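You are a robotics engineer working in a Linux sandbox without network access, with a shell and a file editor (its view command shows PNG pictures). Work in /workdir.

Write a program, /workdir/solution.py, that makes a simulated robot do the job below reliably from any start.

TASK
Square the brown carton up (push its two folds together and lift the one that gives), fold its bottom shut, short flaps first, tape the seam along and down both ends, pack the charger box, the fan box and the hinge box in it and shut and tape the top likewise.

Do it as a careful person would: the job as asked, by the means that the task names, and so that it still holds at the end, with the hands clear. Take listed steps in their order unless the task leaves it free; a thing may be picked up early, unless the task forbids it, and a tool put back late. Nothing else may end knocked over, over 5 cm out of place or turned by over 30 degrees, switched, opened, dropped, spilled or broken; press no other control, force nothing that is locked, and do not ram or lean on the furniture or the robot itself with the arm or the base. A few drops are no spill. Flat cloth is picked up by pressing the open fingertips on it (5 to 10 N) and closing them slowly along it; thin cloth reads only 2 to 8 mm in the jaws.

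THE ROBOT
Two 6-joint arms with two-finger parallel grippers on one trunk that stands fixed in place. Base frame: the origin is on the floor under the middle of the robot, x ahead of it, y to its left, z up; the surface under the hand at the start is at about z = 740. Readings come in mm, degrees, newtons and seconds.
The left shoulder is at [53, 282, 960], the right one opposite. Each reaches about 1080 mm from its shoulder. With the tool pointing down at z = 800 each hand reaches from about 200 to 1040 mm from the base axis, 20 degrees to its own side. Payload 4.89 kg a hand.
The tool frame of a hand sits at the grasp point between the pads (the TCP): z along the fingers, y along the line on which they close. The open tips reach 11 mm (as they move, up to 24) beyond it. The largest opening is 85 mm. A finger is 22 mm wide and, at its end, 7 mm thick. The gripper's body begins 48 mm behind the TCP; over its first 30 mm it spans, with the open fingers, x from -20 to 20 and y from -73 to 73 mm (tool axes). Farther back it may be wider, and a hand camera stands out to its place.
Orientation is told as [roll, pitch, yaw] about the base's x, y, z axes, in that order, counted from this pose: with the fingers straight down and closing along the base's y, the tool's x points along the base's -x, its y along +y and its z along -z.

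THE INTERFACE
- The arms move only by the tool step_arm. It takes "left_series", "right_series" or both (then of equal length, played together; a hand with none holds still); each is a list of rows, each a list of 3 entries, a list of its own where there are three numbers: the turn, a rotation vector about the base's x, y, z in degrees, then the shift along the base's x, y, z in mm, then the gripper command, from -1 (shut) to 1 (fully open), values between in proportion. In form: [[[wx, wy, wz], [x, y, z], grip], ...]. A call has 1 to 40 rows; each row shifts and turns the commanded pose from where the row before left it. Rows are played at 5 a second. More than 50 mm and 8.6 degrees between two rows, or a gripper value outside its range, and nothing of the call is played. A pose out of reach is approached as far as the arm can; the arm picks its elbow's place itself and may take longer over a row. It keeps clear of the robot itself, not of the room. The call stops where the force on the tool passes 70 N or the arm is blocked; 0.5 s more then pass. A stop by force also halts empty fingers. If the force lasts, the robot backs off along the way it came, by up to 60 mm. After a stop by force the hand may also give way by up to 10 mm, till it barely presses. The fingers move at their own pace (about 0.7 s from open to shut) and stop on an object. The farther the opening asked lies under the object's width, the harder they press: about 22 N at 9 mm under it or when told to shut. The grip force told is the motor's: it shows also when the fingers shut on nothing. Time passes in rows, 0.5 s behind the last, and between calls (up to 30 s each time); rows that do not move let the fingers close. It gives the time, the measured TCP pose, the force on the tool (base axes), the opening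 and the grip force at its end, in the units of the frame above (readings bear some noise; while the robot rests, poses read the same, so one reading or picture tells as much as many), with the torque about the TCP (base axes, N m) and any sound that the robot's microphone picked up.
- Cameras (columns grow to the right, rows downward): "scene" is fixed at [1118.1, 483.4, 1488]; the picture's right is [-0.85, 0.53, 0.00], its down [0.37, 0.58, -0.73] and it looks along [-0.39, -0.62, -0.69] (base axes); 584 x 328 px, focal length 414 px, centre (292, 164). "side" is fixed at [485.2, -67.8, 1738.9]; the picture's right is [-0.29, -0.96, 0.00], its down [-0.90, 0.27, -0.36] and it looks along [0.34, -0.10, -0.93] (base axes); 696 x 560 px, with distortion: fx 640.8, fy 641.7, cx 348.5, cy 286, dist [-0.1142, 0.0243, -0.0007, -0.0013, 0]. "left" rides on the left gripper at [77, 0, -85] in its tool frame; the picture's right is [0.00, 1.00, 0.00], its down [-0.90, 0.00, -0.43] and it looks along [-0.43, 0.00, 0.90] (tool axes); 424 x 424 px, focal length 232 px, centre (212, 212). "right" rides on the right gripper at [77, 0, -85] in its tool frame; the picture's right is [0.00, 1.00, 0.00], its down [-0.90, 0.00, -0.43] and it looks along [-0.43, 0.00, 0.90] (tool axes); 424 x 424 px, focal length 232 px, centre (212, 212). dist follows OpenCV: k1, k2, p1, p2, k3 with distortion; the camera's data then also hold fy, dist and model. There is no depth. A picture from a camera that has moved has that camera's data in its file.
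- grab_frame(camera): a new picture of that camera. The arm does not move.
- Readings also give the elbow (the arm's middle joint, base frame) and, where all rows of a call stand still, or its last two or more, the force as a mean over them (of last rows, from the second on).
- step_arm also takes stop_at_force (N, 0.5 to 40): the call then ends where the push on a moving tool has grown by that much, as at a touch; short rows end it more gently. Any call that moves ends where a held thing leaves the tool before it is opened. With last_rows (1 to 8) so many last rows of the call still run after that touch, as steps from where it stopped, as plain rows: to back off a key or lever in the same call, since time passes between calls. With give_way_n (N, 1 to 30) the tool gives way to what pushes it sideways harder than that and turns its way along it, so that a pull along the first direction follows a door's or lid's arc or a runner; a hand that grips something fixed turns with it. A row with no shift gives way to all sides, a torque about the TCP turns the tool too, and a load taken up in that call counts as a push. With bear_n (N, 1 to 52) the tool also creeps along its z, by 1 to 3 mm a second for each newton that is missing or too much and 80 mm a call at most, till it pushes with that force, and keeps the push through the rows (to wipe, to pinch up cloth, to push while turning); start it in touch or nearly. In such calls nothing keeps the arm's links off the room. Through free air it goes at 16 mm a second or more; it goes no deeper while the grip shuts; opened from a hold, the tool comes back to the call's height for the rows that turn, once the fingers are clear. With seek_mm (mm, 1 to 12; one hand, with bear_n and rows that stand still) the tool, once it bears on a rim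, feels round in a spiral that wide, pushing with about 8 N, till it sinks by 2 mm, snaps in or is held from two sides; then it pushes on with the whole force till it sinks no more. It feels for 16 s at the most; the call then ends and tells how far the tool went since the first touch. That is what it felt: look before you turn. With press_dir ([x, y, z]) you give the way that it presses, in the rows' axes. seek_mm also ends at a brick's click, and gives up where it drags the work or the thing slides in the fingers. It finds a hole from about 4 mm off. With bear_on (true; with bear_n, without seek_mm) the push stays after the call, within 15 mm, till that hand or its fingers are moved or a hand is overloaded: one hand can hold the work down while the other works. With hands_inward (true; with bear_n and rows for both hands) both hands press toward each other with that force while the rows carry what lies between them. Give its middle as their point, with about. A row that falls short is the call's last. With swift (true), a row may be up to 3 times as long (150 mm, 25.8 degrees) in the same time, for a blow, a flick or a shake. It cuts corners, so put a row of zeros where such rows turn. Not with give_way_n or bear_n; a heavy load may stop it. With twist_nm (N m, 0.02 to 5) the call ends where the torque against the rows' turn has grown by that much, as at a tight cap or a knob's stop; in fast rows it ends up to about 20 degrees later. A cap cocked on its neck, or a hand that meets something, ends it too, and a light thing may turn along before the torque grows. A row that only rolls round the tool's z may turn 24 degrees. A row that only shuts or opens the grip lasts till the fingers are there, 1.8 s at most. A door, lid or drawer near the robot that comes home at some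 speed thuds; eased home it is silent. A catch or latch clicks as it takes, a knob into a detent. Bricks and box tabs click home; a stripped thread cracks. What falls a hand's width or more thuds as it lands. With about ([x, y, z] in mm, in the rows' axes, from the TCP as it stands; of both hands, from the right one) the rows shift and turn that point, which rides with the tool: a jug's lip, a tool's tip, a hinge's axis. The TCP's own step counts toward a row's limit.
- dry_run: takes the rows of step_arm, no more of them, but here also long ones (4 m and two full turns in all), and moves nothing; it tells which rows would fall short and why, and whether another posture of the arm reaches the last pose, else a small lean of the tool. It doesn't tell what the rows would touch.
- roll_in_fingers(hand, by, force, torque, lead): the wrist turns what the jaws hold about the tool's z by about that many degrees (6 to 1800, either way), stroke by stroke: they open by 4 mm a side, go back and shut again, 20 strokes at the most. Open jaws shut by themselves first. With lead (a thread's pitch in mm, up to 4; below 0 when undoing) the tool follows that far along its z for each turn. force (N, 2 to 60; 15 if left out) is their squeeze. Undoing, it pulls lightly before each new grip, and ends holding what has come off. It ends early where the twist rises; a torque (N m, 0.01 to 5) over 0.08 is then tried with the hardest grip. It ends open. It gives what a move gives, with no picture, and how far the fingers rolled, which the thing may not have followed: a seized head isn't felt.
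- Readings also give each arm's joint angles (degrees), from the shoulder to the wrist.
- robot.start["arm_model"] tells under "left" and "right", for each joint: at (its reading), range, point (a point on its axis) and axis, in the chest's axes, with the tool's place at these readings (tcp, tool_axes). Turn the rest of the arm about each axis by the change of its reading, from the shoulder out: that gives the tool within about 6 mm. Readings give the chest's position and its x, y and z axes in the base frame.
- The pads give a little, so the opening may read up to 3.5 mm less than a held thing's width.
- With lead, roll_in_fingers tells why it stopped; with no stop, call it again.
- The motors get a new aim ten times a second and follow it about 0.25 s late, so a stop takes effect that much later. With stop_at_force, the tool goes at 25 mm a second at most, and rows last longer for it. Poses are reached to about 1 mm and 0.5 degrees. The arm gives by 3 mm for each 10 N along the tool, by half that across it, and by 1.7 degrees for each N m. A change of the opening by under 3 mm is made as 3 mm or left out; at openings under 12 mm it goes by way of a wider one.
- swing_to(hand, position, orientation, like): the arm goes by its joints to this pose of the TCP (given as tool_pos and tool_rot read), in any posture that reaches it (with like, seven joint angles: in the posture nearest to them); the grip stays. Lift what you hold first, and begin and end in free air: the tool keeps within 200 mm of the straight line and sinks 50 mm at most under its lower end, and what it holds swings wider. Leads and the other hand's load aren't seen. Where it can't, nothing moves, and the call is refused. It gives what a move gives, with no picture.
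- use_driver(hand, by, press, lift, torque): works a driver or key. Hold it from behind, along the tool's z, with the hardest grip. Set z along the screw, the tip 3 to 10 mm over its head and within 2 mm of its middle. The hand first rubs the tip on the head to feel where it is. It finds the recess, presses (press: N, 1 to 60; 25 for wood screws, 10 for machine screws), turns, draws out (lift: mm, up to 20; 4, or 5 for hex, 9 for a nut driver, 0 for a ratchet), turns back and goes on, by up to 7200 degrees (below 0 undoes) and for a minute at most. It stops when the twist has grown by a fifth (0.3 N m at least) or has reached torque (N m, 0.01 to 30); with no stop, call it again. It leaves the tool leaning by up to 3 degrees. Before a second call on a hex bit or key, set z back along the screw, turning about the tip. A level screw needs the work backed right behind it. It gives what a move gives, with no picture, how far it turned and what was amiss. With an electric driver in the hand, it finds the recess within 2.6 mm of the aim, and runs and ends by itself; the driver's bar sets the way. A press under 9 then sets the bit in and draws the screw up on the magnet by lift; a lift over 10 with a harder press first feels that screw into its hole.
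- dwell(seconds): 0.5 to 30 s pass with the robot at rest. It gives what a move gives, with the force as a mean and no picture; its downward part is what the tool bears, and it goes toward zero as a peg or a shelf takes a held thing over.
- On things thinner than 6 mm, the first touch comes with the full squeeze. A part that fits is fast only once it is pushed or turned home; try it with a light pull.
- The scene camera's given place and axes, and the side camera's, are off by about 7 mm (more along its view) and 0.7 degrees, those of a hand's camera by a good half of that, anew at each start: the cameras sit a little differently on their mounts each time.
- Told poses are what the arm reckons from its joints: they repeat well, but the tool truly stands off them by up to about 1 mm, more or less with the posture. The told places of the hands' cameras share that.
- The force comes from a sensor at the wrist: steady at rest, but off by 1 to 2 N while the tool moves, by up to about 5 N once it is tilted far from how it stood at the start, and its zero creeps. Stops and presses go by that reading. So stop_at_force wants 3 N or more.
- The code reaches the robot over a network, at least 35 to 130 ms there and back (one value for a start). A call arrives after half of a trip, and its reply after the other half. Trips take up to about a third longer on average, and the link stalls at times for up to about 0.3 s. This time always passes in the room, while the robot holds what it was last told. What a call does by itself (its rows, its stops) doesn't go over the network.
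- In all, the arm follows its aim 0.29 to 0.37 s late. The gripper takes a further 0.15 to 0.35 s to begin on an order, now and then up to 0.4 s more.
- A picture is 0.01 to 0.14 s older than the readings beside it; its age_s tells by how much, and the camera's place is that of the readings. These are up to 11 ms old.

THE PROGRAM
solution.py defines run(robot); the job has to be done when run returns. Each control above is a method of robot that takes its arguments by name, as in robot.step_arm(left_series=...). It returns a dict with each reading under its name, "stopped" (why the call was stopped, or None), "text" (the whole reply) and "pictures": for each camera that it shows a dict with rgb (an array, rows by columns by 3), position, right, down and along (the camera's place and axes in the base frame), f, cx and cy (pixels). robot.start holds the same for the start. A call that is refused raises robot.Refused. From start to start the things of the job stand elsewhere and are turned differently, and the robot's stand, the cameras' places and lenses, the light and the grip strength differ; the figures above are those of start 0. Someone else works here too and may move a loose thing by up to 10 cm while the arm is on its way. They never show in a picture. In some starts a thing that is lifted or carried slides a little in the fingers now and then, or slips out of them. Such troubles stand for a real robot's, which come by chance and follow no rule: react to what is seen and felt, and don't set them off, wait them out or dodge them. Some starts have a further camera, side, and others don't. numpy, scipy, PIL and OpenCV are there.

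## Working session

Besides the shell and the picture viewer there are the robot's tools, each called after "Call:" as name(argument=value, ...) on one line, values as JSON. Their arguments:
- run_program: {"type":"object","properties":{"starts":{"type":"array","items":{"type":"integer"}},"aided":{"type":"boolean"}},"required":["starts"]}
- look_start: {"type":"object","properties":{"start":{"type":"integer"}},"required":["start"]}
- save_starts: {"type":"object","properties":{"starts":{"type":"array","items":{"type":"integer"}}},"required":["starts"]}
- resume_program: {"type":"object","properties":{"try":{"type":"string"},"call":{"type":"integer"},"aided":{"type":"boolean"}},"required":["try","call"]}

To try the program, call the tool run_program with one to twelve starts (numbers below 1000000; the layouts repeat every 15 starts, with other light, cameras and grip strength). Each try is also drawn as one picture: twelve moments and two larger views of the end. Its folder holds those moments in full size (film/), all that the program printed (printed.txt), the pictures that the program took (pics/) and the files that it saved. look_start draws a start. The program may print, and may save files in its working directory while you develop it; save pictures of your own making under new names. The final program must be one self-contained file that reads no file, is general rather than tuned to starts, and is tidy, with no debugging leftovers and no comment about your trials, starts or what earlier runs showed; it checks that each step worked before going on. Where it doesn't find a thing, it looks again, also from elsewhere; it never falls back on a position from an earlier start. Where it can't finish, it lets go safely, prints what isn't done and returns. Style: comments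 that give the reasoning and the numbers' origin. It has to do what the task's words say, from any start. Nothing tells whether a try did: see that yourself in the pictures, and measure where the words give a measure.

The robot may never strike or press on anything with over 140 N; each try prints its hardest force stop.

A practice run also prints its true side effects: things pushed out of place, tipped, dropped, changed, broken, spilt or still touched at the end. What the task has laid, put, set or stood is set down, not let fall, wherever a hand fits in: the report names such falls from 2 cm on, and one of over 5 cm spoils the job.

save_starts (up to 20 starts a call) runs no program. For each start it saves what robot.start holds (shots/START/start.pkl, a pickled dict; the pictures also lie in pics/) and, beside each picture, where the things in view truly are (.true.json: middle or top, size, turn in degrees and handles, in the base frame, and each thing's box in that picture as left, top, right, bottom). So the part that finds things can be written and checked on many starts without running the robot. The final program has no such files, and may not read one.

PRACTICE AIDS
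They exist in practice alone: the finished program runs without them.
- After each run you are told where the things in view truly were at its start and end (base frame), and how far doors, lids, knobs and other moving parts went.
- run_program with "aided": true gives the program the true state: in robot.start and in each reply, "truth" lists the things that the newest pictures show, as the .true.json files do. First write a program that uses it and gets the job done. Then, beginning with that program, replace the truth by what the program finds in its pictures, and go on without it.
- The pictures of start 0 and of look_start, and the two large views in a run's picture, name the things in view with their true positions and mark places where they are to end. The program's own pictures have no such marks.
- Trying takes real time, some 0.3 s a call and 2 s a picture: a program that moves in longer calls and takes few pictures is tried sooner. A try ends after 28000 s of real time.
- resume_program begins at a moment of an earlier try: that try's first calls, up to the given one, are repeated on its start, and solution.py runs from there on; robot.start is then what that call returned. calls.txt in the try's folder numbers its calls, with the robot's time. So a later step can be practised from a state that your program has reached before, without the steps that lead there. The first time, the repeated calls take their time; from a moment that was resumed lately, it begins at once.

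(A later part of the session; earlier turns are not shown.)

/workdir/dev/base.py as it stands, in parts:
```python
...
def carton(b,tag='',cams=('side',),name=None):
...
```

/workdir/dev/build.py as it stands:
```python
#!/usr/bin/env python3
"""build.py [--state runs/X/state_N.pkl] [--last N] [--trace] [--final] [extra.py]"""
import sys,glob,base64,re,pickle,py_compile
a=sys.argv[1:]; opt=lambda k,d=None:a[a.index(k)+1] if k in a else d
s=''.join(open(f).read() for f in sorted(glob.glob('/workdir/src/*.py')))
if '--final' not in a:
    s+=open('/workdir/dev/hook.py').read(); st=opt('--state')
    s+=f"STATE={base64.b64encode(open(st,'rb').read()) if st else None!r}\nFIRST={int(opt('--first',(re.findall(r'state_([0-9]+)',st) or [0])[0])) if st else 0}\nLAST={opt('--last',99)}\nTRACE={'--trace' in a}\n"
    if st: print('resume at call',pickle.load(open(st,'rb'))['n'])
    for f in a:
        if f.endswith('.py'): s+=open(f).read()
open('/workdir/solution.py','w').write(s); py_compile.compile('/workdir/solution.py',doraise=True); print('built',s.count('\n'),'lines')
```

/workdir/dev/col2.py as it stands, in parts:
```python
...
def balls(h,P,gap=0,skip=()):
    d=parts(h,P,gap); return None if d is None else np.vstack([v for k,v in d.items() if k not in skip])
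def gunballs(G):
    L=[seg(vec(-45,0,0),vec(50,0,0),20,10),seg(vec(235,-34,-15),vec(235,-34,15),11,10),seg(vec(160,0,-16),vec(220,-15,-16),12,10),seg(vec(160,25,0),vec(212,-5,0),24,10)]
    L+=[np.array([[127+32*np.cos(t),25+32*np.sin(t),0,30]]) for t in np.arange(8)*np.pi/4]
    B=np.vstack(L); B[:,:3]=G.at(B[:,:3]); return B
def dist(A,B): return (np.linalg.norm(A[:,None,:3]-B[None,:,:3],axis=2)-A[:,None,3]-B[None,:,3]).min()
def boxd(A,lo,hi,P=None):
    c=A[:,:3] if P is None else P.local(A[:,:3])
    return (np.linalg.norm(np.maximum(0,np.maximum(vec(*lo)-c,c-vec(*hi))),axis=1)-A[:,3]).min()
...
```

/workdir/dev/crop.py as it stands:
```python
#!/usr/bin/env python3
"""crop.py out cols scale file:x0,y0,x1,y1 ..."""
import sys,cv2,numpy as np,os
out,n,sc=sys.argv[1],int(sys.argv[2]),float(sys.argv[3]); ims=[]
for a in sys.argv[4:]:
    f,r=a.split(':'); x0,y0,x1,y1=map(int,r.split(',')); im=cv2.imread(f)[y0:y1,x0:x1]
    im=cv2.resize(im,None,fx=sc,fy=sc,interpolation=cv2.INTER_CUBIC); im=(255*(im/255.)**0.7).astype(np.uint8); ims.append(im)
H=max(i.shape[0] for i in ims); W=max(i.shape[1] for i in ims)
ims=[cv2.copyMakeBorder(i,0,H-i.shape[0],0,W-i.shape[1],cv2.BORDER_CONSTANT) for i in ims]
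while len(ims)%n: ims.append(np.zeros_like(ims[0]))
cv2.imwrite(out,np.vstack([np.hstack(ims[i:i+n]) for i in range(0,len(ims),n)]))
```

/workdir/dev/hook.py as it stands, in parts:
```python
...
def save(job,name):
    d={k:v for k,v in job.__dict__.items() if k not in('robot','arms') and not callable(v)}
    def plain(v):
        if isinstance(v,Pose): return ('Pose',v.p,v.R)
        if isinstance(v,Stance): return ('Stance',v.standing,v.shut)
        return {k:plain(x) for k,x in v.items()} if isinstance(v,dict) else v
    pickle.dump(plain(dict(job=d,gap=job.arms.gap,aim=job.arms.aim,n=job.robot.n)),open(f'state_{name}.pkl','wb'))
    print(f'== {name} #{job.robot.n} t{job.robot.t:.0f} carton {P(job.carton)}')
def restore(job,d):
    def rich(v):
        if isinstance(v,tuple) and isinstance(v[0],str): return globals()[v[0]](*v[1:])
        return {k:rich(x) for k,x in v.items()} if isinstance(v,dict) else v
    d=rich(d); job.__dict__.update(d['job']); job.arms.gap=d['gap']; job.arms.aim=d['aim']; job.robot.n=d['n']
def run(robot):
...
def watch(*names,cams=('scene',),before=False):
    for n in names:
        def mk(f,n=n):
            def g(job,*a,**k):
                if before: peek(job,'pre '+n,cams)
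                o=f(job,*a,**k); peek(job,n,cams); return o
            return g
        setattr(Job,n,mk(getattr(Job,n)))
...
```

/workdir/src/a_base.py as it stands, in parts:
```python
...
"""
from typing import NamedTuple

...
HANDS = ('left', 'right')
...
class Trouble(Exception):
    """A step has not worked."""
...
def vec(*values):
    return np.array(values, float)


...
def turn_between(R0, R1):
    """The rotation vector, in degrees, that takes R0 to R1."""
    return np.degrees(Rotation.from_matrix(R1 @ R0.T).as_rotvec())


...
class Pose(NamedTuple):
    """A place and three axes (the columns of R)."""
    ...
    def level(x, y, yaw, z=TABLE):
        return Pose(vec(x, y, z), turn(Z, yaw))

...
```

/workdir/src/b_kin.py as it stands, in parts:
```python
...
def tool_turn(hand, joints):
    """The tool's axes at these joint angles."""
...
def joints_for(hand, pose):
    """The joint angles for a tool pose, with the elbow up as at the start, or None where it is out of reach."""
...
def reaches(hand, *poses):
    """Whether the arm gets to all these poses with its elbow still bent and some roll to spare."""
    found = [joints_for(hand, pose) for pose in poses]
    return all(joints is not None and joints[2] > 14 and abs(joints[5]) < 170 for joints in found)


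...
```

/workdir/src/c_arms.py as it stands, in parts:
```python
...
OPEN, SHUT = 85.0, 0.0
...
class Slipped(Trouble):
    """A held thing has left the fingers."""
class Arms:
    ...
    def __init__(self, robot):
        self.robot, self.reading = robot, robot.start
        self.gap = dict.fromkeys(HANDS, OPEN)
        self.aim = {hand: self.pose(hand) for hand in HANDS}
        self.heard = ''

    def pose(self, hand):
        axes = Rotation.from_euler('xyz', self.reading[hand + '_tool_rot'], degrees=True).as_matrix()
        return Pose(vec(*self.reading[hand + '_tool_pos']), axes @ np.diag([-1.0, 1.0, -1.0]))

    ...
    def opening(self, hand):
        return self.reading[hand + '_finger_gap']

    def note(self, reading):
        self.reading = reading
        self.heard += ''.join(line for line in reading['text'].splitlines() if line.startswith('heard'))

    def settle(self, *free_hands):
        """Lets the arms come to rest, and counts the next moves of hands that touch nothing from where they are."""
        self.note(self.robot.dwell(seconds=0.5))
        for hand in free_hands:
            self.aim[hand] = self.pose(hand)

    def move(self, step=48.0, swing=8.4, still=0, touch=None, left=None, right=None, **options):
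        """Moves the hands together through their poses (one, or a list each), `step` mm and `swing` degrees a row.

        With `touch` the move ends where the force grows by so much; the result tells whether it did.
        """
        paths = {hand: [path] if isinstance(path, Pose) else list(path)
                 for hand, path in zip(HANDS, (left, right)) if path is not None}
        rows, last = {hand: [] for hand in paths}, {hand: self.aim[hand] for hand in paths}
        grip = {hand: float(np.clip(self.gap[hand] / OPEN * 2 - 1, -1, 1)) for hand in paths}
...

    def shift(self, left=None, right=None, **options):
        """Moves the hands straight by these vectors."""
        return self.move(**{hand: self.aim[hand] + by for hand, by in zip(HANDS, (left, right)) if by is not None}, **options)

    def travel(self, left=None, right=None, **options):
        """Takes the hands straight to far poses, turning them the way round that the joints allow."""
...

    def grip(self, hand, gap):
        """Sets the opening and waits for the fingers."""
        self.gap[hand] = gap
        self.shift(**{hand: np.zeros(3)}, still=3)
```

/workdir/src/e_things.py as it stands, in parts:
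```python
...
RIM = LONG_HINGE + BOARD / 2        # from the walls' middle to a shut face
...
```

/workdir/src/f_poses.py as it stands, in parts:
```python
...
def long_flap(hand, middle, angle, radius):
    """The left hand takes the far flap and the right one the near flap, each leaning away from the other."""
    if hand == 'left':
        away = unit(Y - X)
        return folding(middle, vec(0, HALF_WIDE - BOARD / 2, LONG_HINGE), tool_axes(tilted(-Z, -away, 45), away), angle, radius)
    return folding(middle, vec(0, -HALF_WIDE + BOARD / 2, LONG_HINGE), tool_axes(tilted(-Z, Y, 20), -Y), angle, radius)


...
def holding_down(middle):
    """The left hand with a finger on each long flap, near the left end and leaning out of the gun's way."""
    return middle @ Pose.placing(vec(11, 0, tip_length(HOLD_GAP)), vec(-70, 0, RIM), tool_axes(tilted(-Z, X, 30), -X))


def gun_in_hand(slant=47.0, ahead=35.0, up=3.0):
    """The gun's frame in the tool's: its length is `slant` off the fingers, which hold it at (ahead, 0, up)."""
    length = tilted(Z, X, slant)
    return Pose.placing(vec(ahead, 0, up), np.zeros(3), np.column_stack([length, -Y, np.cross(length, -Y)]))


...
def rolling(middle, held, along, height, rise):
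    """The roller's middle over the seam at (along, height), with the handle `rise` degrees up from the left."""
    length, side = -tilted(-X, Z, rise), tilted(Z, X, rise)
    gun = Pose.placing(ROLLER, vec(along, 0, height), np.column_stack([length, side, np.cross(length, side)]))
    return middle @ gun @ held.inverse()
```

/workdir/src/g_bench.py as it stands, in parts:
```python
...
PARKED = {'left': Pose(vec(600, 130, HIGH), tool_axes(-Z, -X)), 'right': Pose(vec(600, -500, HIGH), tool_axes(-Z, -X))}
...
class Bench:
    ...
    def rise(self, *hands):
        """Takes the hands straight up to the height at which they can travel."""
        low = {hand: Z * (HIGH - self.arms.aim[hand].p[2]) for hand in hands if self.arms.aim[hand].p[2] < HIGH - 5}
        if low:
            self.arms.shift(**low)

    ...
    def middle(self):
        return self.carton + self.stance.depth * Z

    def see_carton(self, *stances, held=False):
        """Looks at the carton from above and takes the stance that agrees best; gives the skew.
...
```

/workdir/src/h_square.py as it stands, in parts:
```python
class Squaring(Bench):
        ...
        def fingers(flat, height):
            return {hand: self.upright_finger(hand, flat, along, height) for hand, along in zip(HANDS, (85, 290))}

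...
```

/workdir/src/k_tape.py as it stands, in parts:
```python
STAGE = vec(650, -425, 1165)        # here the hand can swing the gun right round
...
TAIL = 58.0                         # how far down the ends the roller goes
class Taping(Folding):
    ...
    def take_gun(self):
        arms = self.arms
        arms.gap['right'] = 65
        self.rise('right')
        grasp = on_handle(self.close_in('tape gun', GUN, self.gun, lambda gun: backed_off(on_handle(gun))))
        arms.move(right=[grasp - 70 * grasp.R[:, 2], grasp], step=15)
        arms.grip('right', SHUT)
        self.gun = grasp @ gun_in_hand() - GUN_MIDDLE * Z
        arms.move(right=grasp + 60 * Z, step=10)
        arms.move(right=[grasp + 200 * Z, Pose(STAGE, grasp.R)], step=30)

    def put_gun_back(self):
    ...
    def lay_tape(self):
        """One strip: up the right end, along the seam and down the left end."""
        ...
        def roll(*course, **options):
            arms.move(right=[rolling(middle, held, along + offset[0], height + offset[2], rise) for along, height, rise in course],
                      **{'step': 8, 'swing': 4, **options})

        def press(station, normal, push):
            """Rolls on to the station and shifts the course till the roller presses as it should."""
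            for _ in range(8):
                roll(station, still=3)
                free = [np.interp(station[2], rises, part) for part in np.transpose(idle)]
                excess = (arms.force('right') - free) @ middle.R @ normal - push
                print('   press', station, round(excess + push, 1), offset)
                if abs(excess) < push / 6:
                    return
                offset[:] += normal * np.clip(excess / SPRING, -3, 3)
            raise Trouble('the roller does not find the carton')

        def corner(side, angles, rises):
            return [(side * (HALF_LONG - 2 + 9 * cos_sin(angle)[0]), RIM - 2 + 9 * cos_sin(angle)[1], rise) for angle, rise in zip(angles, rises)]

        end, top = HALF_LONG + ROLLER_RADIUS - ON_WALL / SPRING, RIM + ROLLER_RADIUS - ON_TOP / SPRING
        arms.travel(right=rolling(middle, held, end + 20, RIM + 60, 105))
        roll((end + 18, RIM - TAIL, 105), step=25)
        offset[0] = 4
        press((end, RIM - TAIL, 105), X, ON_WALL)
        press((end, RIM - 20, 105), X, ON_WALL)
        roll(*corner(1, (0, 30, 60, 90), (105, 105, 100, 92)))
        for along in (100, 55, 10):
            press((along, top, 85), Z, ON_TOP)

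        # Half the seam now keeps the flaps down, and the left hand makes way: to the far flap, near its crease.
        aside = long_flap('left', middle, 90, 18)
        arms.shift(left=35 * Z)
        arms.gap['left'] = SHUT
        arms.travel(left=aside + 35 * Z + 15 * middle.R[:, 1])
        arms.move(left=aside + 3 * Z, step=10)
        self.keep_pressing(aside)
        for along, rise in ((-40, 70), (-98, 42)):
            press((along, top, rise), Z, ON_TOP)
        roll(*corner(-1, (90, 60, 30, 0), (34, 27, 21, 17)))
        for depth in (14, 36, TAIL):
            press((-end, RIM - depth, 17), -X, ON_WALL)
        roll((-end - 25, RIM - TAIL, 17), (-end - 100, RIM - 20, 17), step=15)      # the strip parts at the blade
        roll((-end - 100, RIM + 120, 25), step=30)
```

Call:
resume_program(try="040_start3", call=141, aided=true)

```text
start 3: the program ran to its end; ended at 278 s after 13 calls; force stops 0; side effects: tape gun is still touched; picture: runs/041_start3/film.png
truly, at the start (base frame, mm): brown carton middle [808.0, -178.0, 742.0], turned -115.0 degrees; charger box middle [686.0, 28.0, 758.0], turned -158.0 degrees; brown carton inside top [767.0, -159.0, 818.0], turned -115.0 degrees; fan box middle [855.0, 14.0, 752.0], turned -34.0 degrees; hinge box middle [1001.0, 53.0, 753.0], turned 27.0 degrees; brown carton back bottom flap middle [665.0, -277.0, 751.0], turned to 0.0 degrees (shut 90.0, open 0.0); brown carton back wall middle [745.0, -314.0, 751.0], turned to 178.0 degrees (shut 90.0, open 0.0); brown carton back top flap middle [826.0, -351.0, 751.0], turned to 0.0 degrees (shut 90.0, open 0.0); brown carton front bottom flap middle [727.0, -141.0, 742.0], turned to 0.0 degrees (shut 90.0, open 0.0);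 brown carton left bottom flap middle [745.0, -110.0, 748.0], turned to 0.0 degrees (shut 90.0, open 0.0); brown carton left wall middle [822.0, -146.0, 748.0], turned to 2.0 degrees (shut 90.0, open 0.0); green plug middle [836.0, 160.0, 746.0], turned 1.0 degrees; brown carton front top flap middle [889.0, -215.0, 742.0], turned to 0.0 degrees (shut 90.0, open 0.0); white plug middle [866.0, 184.0, 746.0], turned 1.0 degrees; brown carton left top flap middle [900.0, -181.0, 748.0], turned to 0.0 degrees (shut 90.0, open 0.0)
truly, at the end (base frame, mm): brown carton middle [672.0, -284.0, 866.0], turned -40.0 degrees; charger box middle [686.0, 28.0, 758.0], turned -158.0 degrees; brown carton inside top [722.0, -225.0, 911.0], turned -40.0 degrees; fan box middle [855.0, 14.0, 752.0], turned -34.0 degrees; hinge box middle [1001.0, 53.0, 753.0], turned 27.0 degrees; brown carton left bottom flap middle [666.0, -181.0, 905.0], turned to 102.4 degrees (shut 90.0, open 0.0); red tape gun middle [760.0, -255.0, 1087.0], turned -39.0 degrees; brown carton front bottom flap middle [697.0, -255.0, 917.0], turned to 90.6 degrees (shut 90.0, open 0.0); brown carton back bottom flap middle [751.0, -200.0, 917.0], turned to 90.6 degrees (shut 90.0, open 0.0); brown carton left wall middle [638.0, -156.0, 866.0], turned to 87.4 degrees (shut 90.0, open 0.0); brown carton back wall middle [776.0, -171.0, 866.0], turned to 92.6 degrees (shut 90.0, open 0.0); brown carton right bottom flap middle [782.0, -274.0, 906.0], turned to 101.5 degrees (shut 90.0, open 0.0); brown carton left top flap middle [638.0, -156.0, 782.0], turned to -0.0 degrees (shut 90.0, open 0.0); brown carton right wall middle [810.0, -299.0, 866.0], turned to 87.4 degrees (shut 90.0, open 0.0); brown carton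 back top flap middle [776.0, -171.0, 778.0], turned to 0.4 degrees (shut 90.0, open 0.0); brown carton right top flap middle [810.0, -299.0, 782.0], turned to -0.0 degrees (shut 90.0, open 0.0)
truly, parts that move: brown carton back bottom flap turns from 90 (shut) to 0 (open) degrees: 0 at the start, 0 to 90.6 on the way, 90.6 at the end; brown carton back wall turns from 90 (shut) to 0 (open) degrees: 178 at the start, 92.6 to 178 on the way, 92.6 at the end; brown carton back top flap turns from 90 (shut) to 0 (open) degrees: 0 at the start, 0 to 0.5 on the way, 0.4 at the end; brown carton front bottom flap turns from 90 (shut) to 0 (open) degrees: 0 at the start, 0 to 90.6 on the way, 90.6 at the end; brown carton left bottom flap turns from 90 (shut) to 0 (open) degrees: 0 at the start, 0 to 102.4 on the way, 102.4 at the end; brown carton left wall turns from 90 (shut) to 0 (open) degrees: 2 at the start, 2 to 87.4 on the way, 87.4 at the end; brown carton front top flap turns from 90 (shut) to 0 (open) degrees: 0 at the start, 0 to 0.6 on the way, 0.6 at the end; brown carton left top flap turns from 90 (shut) to 0 (open) degrees: 0 at the start, 0 to 0 on the way, -0 at the end
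   in hand [46.2 37.9  0.9] 0.988384237473924
  <a> #147 t274 c[672.0, -284.0, 866.0] yaw-40.0 tilt90 kbf=91 ktf=0 kw=93 fbf=91 lbf=102 ltf=-0 lw=87 rbf=102 rtf=-0 rw=87 
  gun true [46.4 37.4  3. ] y 0.3 [ 67.8 -18.7  64.6] 22.0
[ 741.6 -243.1 1129.7] [ 1.9 -2.6 -6.1]
   #148 t276 r[ 741.1 -242.9 1141.3] F[ 2.1 -2.8 -6.8] g22 
   in hand [46.4 37.8  1.2] 0.9885135786542597
  <b> #154 t277 c[672.0, -284.0, 866.0] yaw-40.0 tilt90 kbf=91 ktf=0 kw=93 fbf=91 lbf=102 ltf=-0 lw=87 rbf=102 rtf=-0 rw=87 
  gun true [47.2 37.9  3.3] y 0.5 [ 68.8 -18.6  63.6] 22.0
```

```bash
cd /workdir
python3 - <<'E'
s=open('src/c_arms.py').read()
a=s.index('    def move('); b=s.index('    def shift(')
s=s[:a]+'''    def course(self, paths, step, swing):
        """One pose a row for each hand, on straight legs that the hands pass together."""
        course = {hand: [self.aim[hand]] for hand in paths}
        for poses in zip(*paths.values()):
            legs = {hand: (course[hand][-1], turn_between(course[hand][-1].R, pose.R), pose.p) for hand, pose in zip(paths, poses)}
            count = max(int(np.ceil(max(np.linalg.norm(spin) / swing, np.linalg.norm(end - start.p) / step, 0.01)))
                        for start, spin, end in legs.values())
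            for hand, (start, spin, end) in legs.items():
                course[hand] += [Pose(start.p + (end - start.p) * share, Rotation.from_rotvec(np.radians(spin * share)).as_matrix() @ start.R)
                                 for share in np.arange(1, count + 1) / count]
        return course

    def move(self, step=48.0, swing=8.4, still=0, touch=None, left=None, right=None, **options):
        """Moves the hands together through their poses (one, or a list each), `step` mm and `swing` degrees a row.

        With `touch` the move ends where the force grows by so much; the result tells whether it did.
        """
        course = self.course({hand: [path] if isinstance(path, Pose) else list(path)
                              for hand, path in zip(HANDS, (left, right)) if path is not None}, step, swing)
        rows = {}
        for hand, poses in course.items():
            grip = float(np.clip(self.gap[hand] / OPEN * 2 - 1, -1, 1))
            rows[hand] = [[turn_between(a.R, b.R).tolist(), (b.p - a.p).tolist(), grip] for a, b in zip(poses, poses[1:])]
            rows[hand] += [[[0, 0, 0], [0, 0, 0], grip]] * still
        stops = {'stop_at_force': touch} if touch else {}
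        for first in range(0, max(map(len, rows.values())), 40):
            self.note(self.robot.step_arm(**{hand + '_series': rows[hand][first:first + 40] for hand in rows}, **stops, **options))
            stopped = self.reading['stopped']
            if not stopped:
                continue
            self.aim = {hand: self.pose(hand) for hand in HANDS}     # a stop relaxes both hands
            if touch and 'as was asked' in stopped:
                return True
            if 'left the tool' not in stopped:
                raise Trouble(stopped)
            if self.holding and 'right hand' in stopped:
                raise Slipped(stopped)
            # Fingers that card has pressed apart count as holding it; after such a stop the move goes on.
            row = first + int(re.search(r'row (\\d+)', stopped)[1])
            return self.move(step, swing, still, touch, **{hand: poses[min(row, len(poses) - 1):] for hand, poses in course.items()}, **options)
        for hand, poses in course.items():
            self.aim[hand] = self.pose(hand) if 'bear_n' in options else poses[-1]
            if np.linalg.norm(self.pose(hand).p - self.aim[hand].p) > 20:
                self.settle(hand)
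                if np.linalg.norm(self.pose(hand).p - poses[-1].p) > 20:
                    raise Trouble(f'the {hand} hand fell short of its pose')
        return False

'''+s[b:]
s=s.replace("        self.heard = ''\n","        self.holding = False        # whether the right hand has something in its fingers\n        self.heard = ''\n")
s=s.replace('''        self.gap[hand] = gap
        self.shift(**{hand: np.zeros(3)}, still=3)''','''        self.gap['right'], self.holding = gap, False
        self.shift(right=np.zeros(3), still=3)
        self.holding = gap < self.opening('right') - 4''').replace('''    def grip(self, hand, gap):
        """Sets the opening and waits for the fingers."""''','''    def grip(self, gap):
        """Sets the right hand's opening and waits for the fingers."""''')
open('src/c_arms.py','w').write(s)
s=open('src/a_base.py').read()
s=s.replace("from typing import","import re\nfrom typing import")
open('src/a_base.py','w').write(s)
s=open('src/k_tape.py').read()
s=s.replace("arms.grip('right', ","arms.grip(").replace("offset[0] = 4","offset[0] = 8")
s=s.replace("for along in (100, 55, 10):","for along in (90, 55):").replace("for along, rise in ((-40, 70), (-98, 42)):","for along, rise in ((55, 85), (10, 85), (-40, 70), (-95, 42)):")
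s=s.replace("# Half the seam now","# A third of the seam now").replace("print('   press', station,","print('   press', vec(*station),")
open('src/k_tape.py','w').write(s)
s=open('src/f_poses.py').read()
s=s.replace("vec(-70, 0, RIM)","vec(-20, 0, RIM)").replace("near the left end and leaning out of the gun's way.","leaning out of the gun's way.  Farther left, the roller's push would tip the carton.")
open('src/f_poses.py','w').write(s)
s=open('dev/hook.py').read()
s=s.replace("aim=job.arms.aim,","aim=job.arms.aim,holding=job.arms.holding,").replace("job.robot.n=d['n']","job.robot.n=d['n']; job.arms.holding=d.get('holding',False)")
open('dev/hook.py','w').write(s)
E
cat >> src/k_tape.py <<'E'

    def tape(self):
        self.take_gun()
        self.lay_tape()
        self.arms.shift(left=40 * Z + 15 * self.middle().R[:, 1])
        self.rise('left')
        self.arms.travel(left=PARKED['left'])
        self.put_gun_back()
        self.see_carton(self.stance)
E
cat > src/z_run.py <<'E'


class Job(Taping):
    def steps(self):
        return [('the things are not found', self.survey), ('the carton is not squared up', self.square_up),
                ('the bottom is not folded shut', self.stand_bottom_up), ('the bottom is not folded shut', self.fold_bottom),
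                ('the bottom is not taped', self.tape)]
E
cat > tmp/t.py <<'E'
exec(open('dev/v.py').read()); exec(open('dev/col2.py').read())
H=gun_in_hand(44,35,2); M=Pose.level(725,-230,-42,867)
def d(L,gl,w):
    R=rolling(M,H,*w); return round(dist(balls('left',L,gl),np.vstack([balls('right',R,22),gunballs(R@H)])))
print([d(holding_down(M),66,(s,RIM+8,85)) for s in(90,55,40)],d(holding_down(M)+35*Z,66,(55,RIM+8,85)))
A=long_flap('left',M,90,18)
print([d(A,0,(s,RIM+8,f)) for s,f in((55,85),(10,85),(-40,70),(-95,42),(-115,30),(-122,17))])
for w in((-220,RIM-20,17),(-220,RIM+120,25)):
    R=rolling(M,H,*w); print(joints_for('right',R),d(A,0,w),R.p)
E
python3 tmp/t.py
cat > tmp/x.py <<'E'
watch('hold_down','lay_tape','put_gun_back','keep_pressing',cams=('scene','side'))
E
python3 dev/build.py --state runs/035_start3/state_3.pkl tmp/x.py
```

```text
[83, 50, 36] 60
[53, 27, 27, 32, 44, 53]
[ 57.   35.7 120.2 225.9 142.  -62. ] 97 [425.1  37.4 990.5]
[ 54.   10.6 117.  191.6 136.1 -52.7] 20 [ 435.8   27.7 1154.9]
resume at call 58
built 1284 lines
```

```bash
cd /workdir && cat > tmp/t.py <<'E'
exec(open('dev/v.py').read()); exec(open('dev/col2.py').read())
H=gun_in_hand(44,35,2)
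def path(A,B,n=10):
    a,b=joints_for('right',A),joints_for('right',B)
    if a is None or b is None: return [None]
    return [Pose(p,tool_turn('right',q)) for p,q in zip(np.linspace(A.p,B.p,n),np.linspace(a,b,n))]
def ev(Ps,M):
    Lb=balls('left',long_flap('left',M,90,18),0); o={}
    for P in Ps:
        if P is None or not reaches('right',P): return 'X'
        G=gunballs(P@H); B=np.vstack([balls('right',P,22,('upper','elbow')),G]); d=dict(arm=dist(Lb,np.vstack([balls('right',P,22),G])),cart=boxd(B,(-114,-77,-127),(114,77,53),M),trunk=(np.hypot(B[:,0],B[:,1])-B[:,3]).min())
        for k,v in d.items(): o[k]=min(o.get(k,999),round(v))
    return o
for M in(Pose.level(715,-220,-46,867),Pose.level(715,-260,-38,867),Pose.level(770,-250,-42,867),Pose.level(715,-220,-46,793)):
    W=rolling(M,H,-122,RIM-58,17); A=rolling(M,H,-150,RIM-58,25); B=rolling(M,H,-215,RIM-30,60); C=rolling(M,H,-200,RIM+60,75)-130*M.R[:,1]
    print(ev([W],M),ev(path(A,B),M),ev(path(B,C),M),ev(path(C,Pose(STAGE,rolling(M,H,0,0,75).R)),M),C.p)
E
python3 tmp/t.py
```

```text
{'arm': 79, 'cart': -3, 'trunk': 198} {'arm': 73, 'cart': 21, 'trunk': 186} {'arm': 73, 'cart': 61, 'trunk': 248} {'arm': 175, 'cart': 70, 'trunk': 298} [ 467.7 -153.9 1181.9]
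{'arm': 79, 'cart': -3, 'trunk': 204} {'arm': 77, 'cart': 21, 'trunk': 196} {'arm': 83, 'cart': 60, 'trunk': 269} {'arm': 169, 'cart': 65, 'trunk': 325} [ 460.9 -229.  1181.9]
{'arm': 79, 'cart': -3, 'trunk': 249} {'arm': 77, 'cart': 21, 'trunk': 237} {'arm': 81, 'cart': 61, 'trunk': 304} {'arm': 181, 'cart': 76, 'trunk': 341} [ 518.7 -201.3 1181.9]
{'arm': 79, 'cart': -3, 'trunk': 198} {'arm': 73, 'cart': 21, 'trunk': 186} {'arm': 73, 'cart': 61, 'trunk': 248} {'arm': 176, 'cart': 82, 'trunk': 298} [ 467.7 -153.9 1107.9]
```

```bash
cd /workdir && python3 - <<'E'
s=open('src/k_tape.py').read()
a=s.index("        roll((-end - 25")
b=s.index("    def tape(self)")
s=s[:a]+'''        roll((-150, RIM - TAIL, 25), (-220, RIM - 30, 60), step=15, swing=6)       # the strip parts at the blade
        clear = rolling(middle, held, -200, RIM + 60, 75) - 130 * middle.R[:, 1]
        arms.move(right=[clear, Pose(STAGE, clear.R)], step=35)

'''+s[b:]
open('src/k_tape.py','w').write(s)
E
python3 dev/build.py --state runs/035_start3/state_3.pkl tmp/x.py
```

```text
resume at call 58
built 1285 lines
```

Call:
resume_program(try="035_start3", call=58, aided=true)

```text
start 3: the program ran to its end; ended at 333 s after 96 calls; force stops 0; side effects: none; picture: runs/042_start3/film.png
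truly, at the start (base frame, mm): brown carton middle [808.0, -178.0, 742.0], turned -115.0 degrees; charger box middle [686.0, 28.0, 758.0], turned -158.0 degrees; brown carton inside top [767.0, -159.0, 818.0], turned -115.0 degrees; fan box middle [855.0, 14.0, 752.0], turned -34.0 degrees; hinge box middle [1001.0, 53.0, 753.0], turned 27.0 degrees; brown carton back bottom flap middle [665.0, -277.0, 751.0], turned to 0.0 degrees (shut 90.0, open 0.0); brown carton back wall middle [745.0, -314.0, 751.0], turned to 178.0 degrees (shut 90.0, open 0.0); brown carton back top flap middle [826.0, -351.0, 751.0], turned to 0.0 degrees (shut 90.0, open 0.0); brown carton front bottom flap middle [727.0, -141.0, 742.0], turned to 0.0 degrees (shut 90.0, open 0.0); brown carton left bottom flap middle [745.0, -110.0, 748.0], turned to 0.0 degrees (shut 90.0, open 0.0); brown carton left wall middle [822.0, -146.0, 748.0], turned to 2.0 degrees (shut 90.0, open 0.0); green plug middle [836.0, 160.0, 746.0], turned 1.0 degrees; brown carton front top flap middle [889.0, -215.0, 742.0], turned to 0.0 degrees (shut 90.0, open 0.0); white plug middle [866.0, 184.0, 746.0], turned 1.0 degrees; brown carton left top flap middle [900.0, -181.0, 748.0], turned to 0.0 degrees (shut 90.0, open 0.0)
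truly, at the end (base frame, mm): brown carton middle [681.0, -290.0, 866.0], turned -40.0 degrees; charger box middle [686.0, 28.0, 758.0], turned -158.0 degrees; brown carton inside top [730.0, -230.0, 911.0], turned -40.0 degrees; fan box middle [855.0, 14.0, 752.0], turned -34.0 degrees; hinge box middle [1001.0, 53.0, 753.0], turned 27.0 degrees; brown carton back bottom flap middle [757.0, -203.0, 917.0], turned to 90.5 degrees (shut 90.0, open 0.0); brown carton front bottom flap middle [705.0, -260.0, 917.0], turned to 90.7 degrees (shut 90.0, open 0.0); brown carton right bottom flap middle [788.0, -278.0, 911.0], turned to 94.0 degrees (shut 90.0, open 0.0); brown carton left bottom flap middle [674.0, -185.0, 907.0], turned to 99.9 degrees (shut 90.0, open 0.0); brown carton back wall middle [782.0, -173.0, 866.0], turned to 91.4 degrees (shut 90.0, open 0.0); brown carton left wall middle [645.0, -160.0, 866.0], turned to 88.6 degrees (shut 90.0, open 0.0); brown carton right wall middle [817.0, -303.0, 866.0], turned to 88.6 degrees (shut 90.0, open 0.0); brown carton back top flap middle [781.0, -174.0, 778.0], turned to 0.8 degrees (shut 90.0, open 0.0); brown carton left top flap middle [645.0, -160.0, 782.0], turned to -0.0 degrees (shut 90.0, open 0.0); brown carton right top flap middle [817.0, -303.0, 782.0], turned to -0.0 degrees (shut 90.0, open 0.0); green plug middle [836.0, 160.0, 746.0], turned 1.0 degrees
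truly, parts that move: brown carton back bottom flap turns from 90 (shut) to 0 (open) degrees: 0 at the start, 0 to 90.5 on the way, 90.5 at the end; brown carton back wall turns from 90 (shut) to 0 (open) degrees: 178 at the start, 89.8 to 178 on the way, 91.4 at the end; brown carton back top flap turns from 90 (shut) to 0 (open) degrees: 0 at the start, -0.1 to 0.8 on the way, 0.8 at the end; brown carton front bottom flap turns from 90 (shut) to 0 (open) degrees: 0 at the start, 0 to 90.7 on the way, 90.7 at the end; brown carton left bottom flap turns from 90 (shut) to 0 (open) degrees: 0 at the start, 0 to 167.6 on the way, 99.9 at the end; brown carton left wall turns from 90 (shut) to 0 (open) degrees: 2 at the start, 2 to 90.2 on the way, 88.6 at the end; brown carton front top flap turns from 90 (shut) to 0 (open) degrees: 0 at the start, 0 to 0.8 on the way, 0.4 at the end; brown carton left top flap turns from 90 (shut) to 0 (open) degrees: 0 at the start, 0 to 0 on the way, -0 at the end

  <hold_down> #83 t182 c[680.0, -289.0, 866.0] yaw-40.0 tilt90 kbf=90 ktf=1 kw=91 fbf=90 ftf=0 lbf=100 ltf=-0 lw=89 rbf=90 rtf=-0 rw=89 
== 4 #83 t182 carton (728,-228,-40.3)
   #86 search_bench red (754,-655,13.2) q0.90
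   in hand [47.2 35.7  4.6] 0.9926234955498645
   press [120.5  -5.4 105. ] 0.2 [8. 0. 0.]
   press [120.5  -5.4 105. ] 2.8 [5. 0. 0.]
   press [120.5  -5.4 105. ] 3.1 [2.8 0.  0. ]
   press [120.5  -5.4 105. ] 4.3 [0.8 0.  0. ]
   press [120.5  -5.4 105. ] 5.2 [-0.5  0.   0. ]
   press [120.5  -5.4 105. ] 5.1 [-1.2  0.   0. ]
   press [120.5  -5.4 105. ] 5.5 [-2.1  0.   0. ]
   #108 >> heard: rip
   press [120.5  32.6 105. ] 4.4 [-2.1  0.   0. ]
   press [120.5  32.6 105. ] 5.6 [-3.3  0.   0. ]
   #110 >> heard: rip
   #111 >> heard: rip
   press [90.  57.8 85. ] 10.3 [-3.3  0.   0. ]
   #112 >> heard: rip
   press [55.  57.8 85. ] 11.4 [-3.3  0.   0. ]
   #113 STOP stopped in row 1 (left hand): the held thing left the tool; the commanded pose is now the measured one
  <keep_pressing> #119 t256 c[679.0, -289.0, 866.0] yaw-40.0 tilt90 kbf=90 ktf=0 kw=91 fbf=91 ftf=0 lbf=100 ltf=-0 lw=89 rbf=94 rtf=-0 rw=89 
   press [55.  57.8 85. ] 9.1 [-3.3  0.   0. ]
   #121 >> heard: rip
   press [10.  57.8 85. ] 8.0 [-3.3  0.   0. ]
   press [10.  57.8 85. ] 10.3 [-3.3  0.  -1.2]
   #123 >> heard: rip, rip
   press [-40.   57.8  70. ] 8.3 [-3.3  0.  -1.2]
   press [-40.   57.8  70. ] 11.0 [-3.3  0.  -2.2]
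   #125 >> heard: rip, rip
   press [-95.   57.8  42. ] 5.3 [-3.3  0.  -2.2]
   press [-95.   57.8  42. ] 8.4 [-3.3  0.  -5. ]
   press [-120.5   38.6   17. ] 0.3 [-3.3  0.  -5. ]
   #129 >> heard: rip
   press [-120.5   38.6   17. ] 4.2 [-0.3  0.  -5. ]
   press [-120.5   38.6   17. ] 5.4 [ 1.  0. -5.]
   press [-120.5   38.6   17. ] 5.8 [ 1.7  0.  -5. ]
   #132 >> heard: rip
   press [-120.5   16.6   17. ] 4.9 [ 1.7  0.  -5. ]
   #133 >> heard: rip
   press [-120.5   16.6   17. ] 6.3 [ 2.6  0.  -5. ]
   press [-120.5   -5.4   17. ] 6.7 [ 2.6  0.  -5. ]
   #135 >> heard: snap
  <lay_tape> #138 t296 c[681.0, -290.0, 866.0] yaw-40.0 tilt90 kbf=90 ktf=1 kw=91 fbf=91 lbf=100 ltf=-0 lw=89 rbf=94 rtf=-0 rw=89 
   in hand [46.9 35.3  4.5] 0.9939952450583589
  <put_gun_back> #150 t323 c[681.0, -290.0, 866.0] yaw-40.0 tilt90 kbf=90 kw=91 ftf=0 lbf=100 ltf=-0 lw=89 rbf=94 rtf=-0 rw=89 
   #154 fit_carton Stance(standing=True, shut=(False, True)) (732,-233,-39.8) skew0.0 q0.95 true [ 731.5 -231.5  866. ] yaw -40.0 k91.4
== 5 #154 t333 carton (732,-233,-39.8)
```

```bash
cd /workdir; ls runs/042_start3/pics/*.png | tail -6; f=$(ls runs/042_start3/pics/*right.png | tail -1); s=$(ls runs/042_start3/pics/*scene.png | tail -1); d=$(ls runs/042_start3/pics/*side.png | tail -1); python3 dev/crop.py tmp/a.png 3 1.4 $f:0,0,424,424 $s:200,20,520,300 $d:250,60,696,460
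```

```text
runs/042_start3/pics/168_scene.png
runs/042_start3/pics/169_side.png
runs/042_start3/pics/176_right.png
runs/042_start3/pics/181_scene.png
runs/042_start3/pics/182_side.png
runs/042_start3/pics/186_right.png
```

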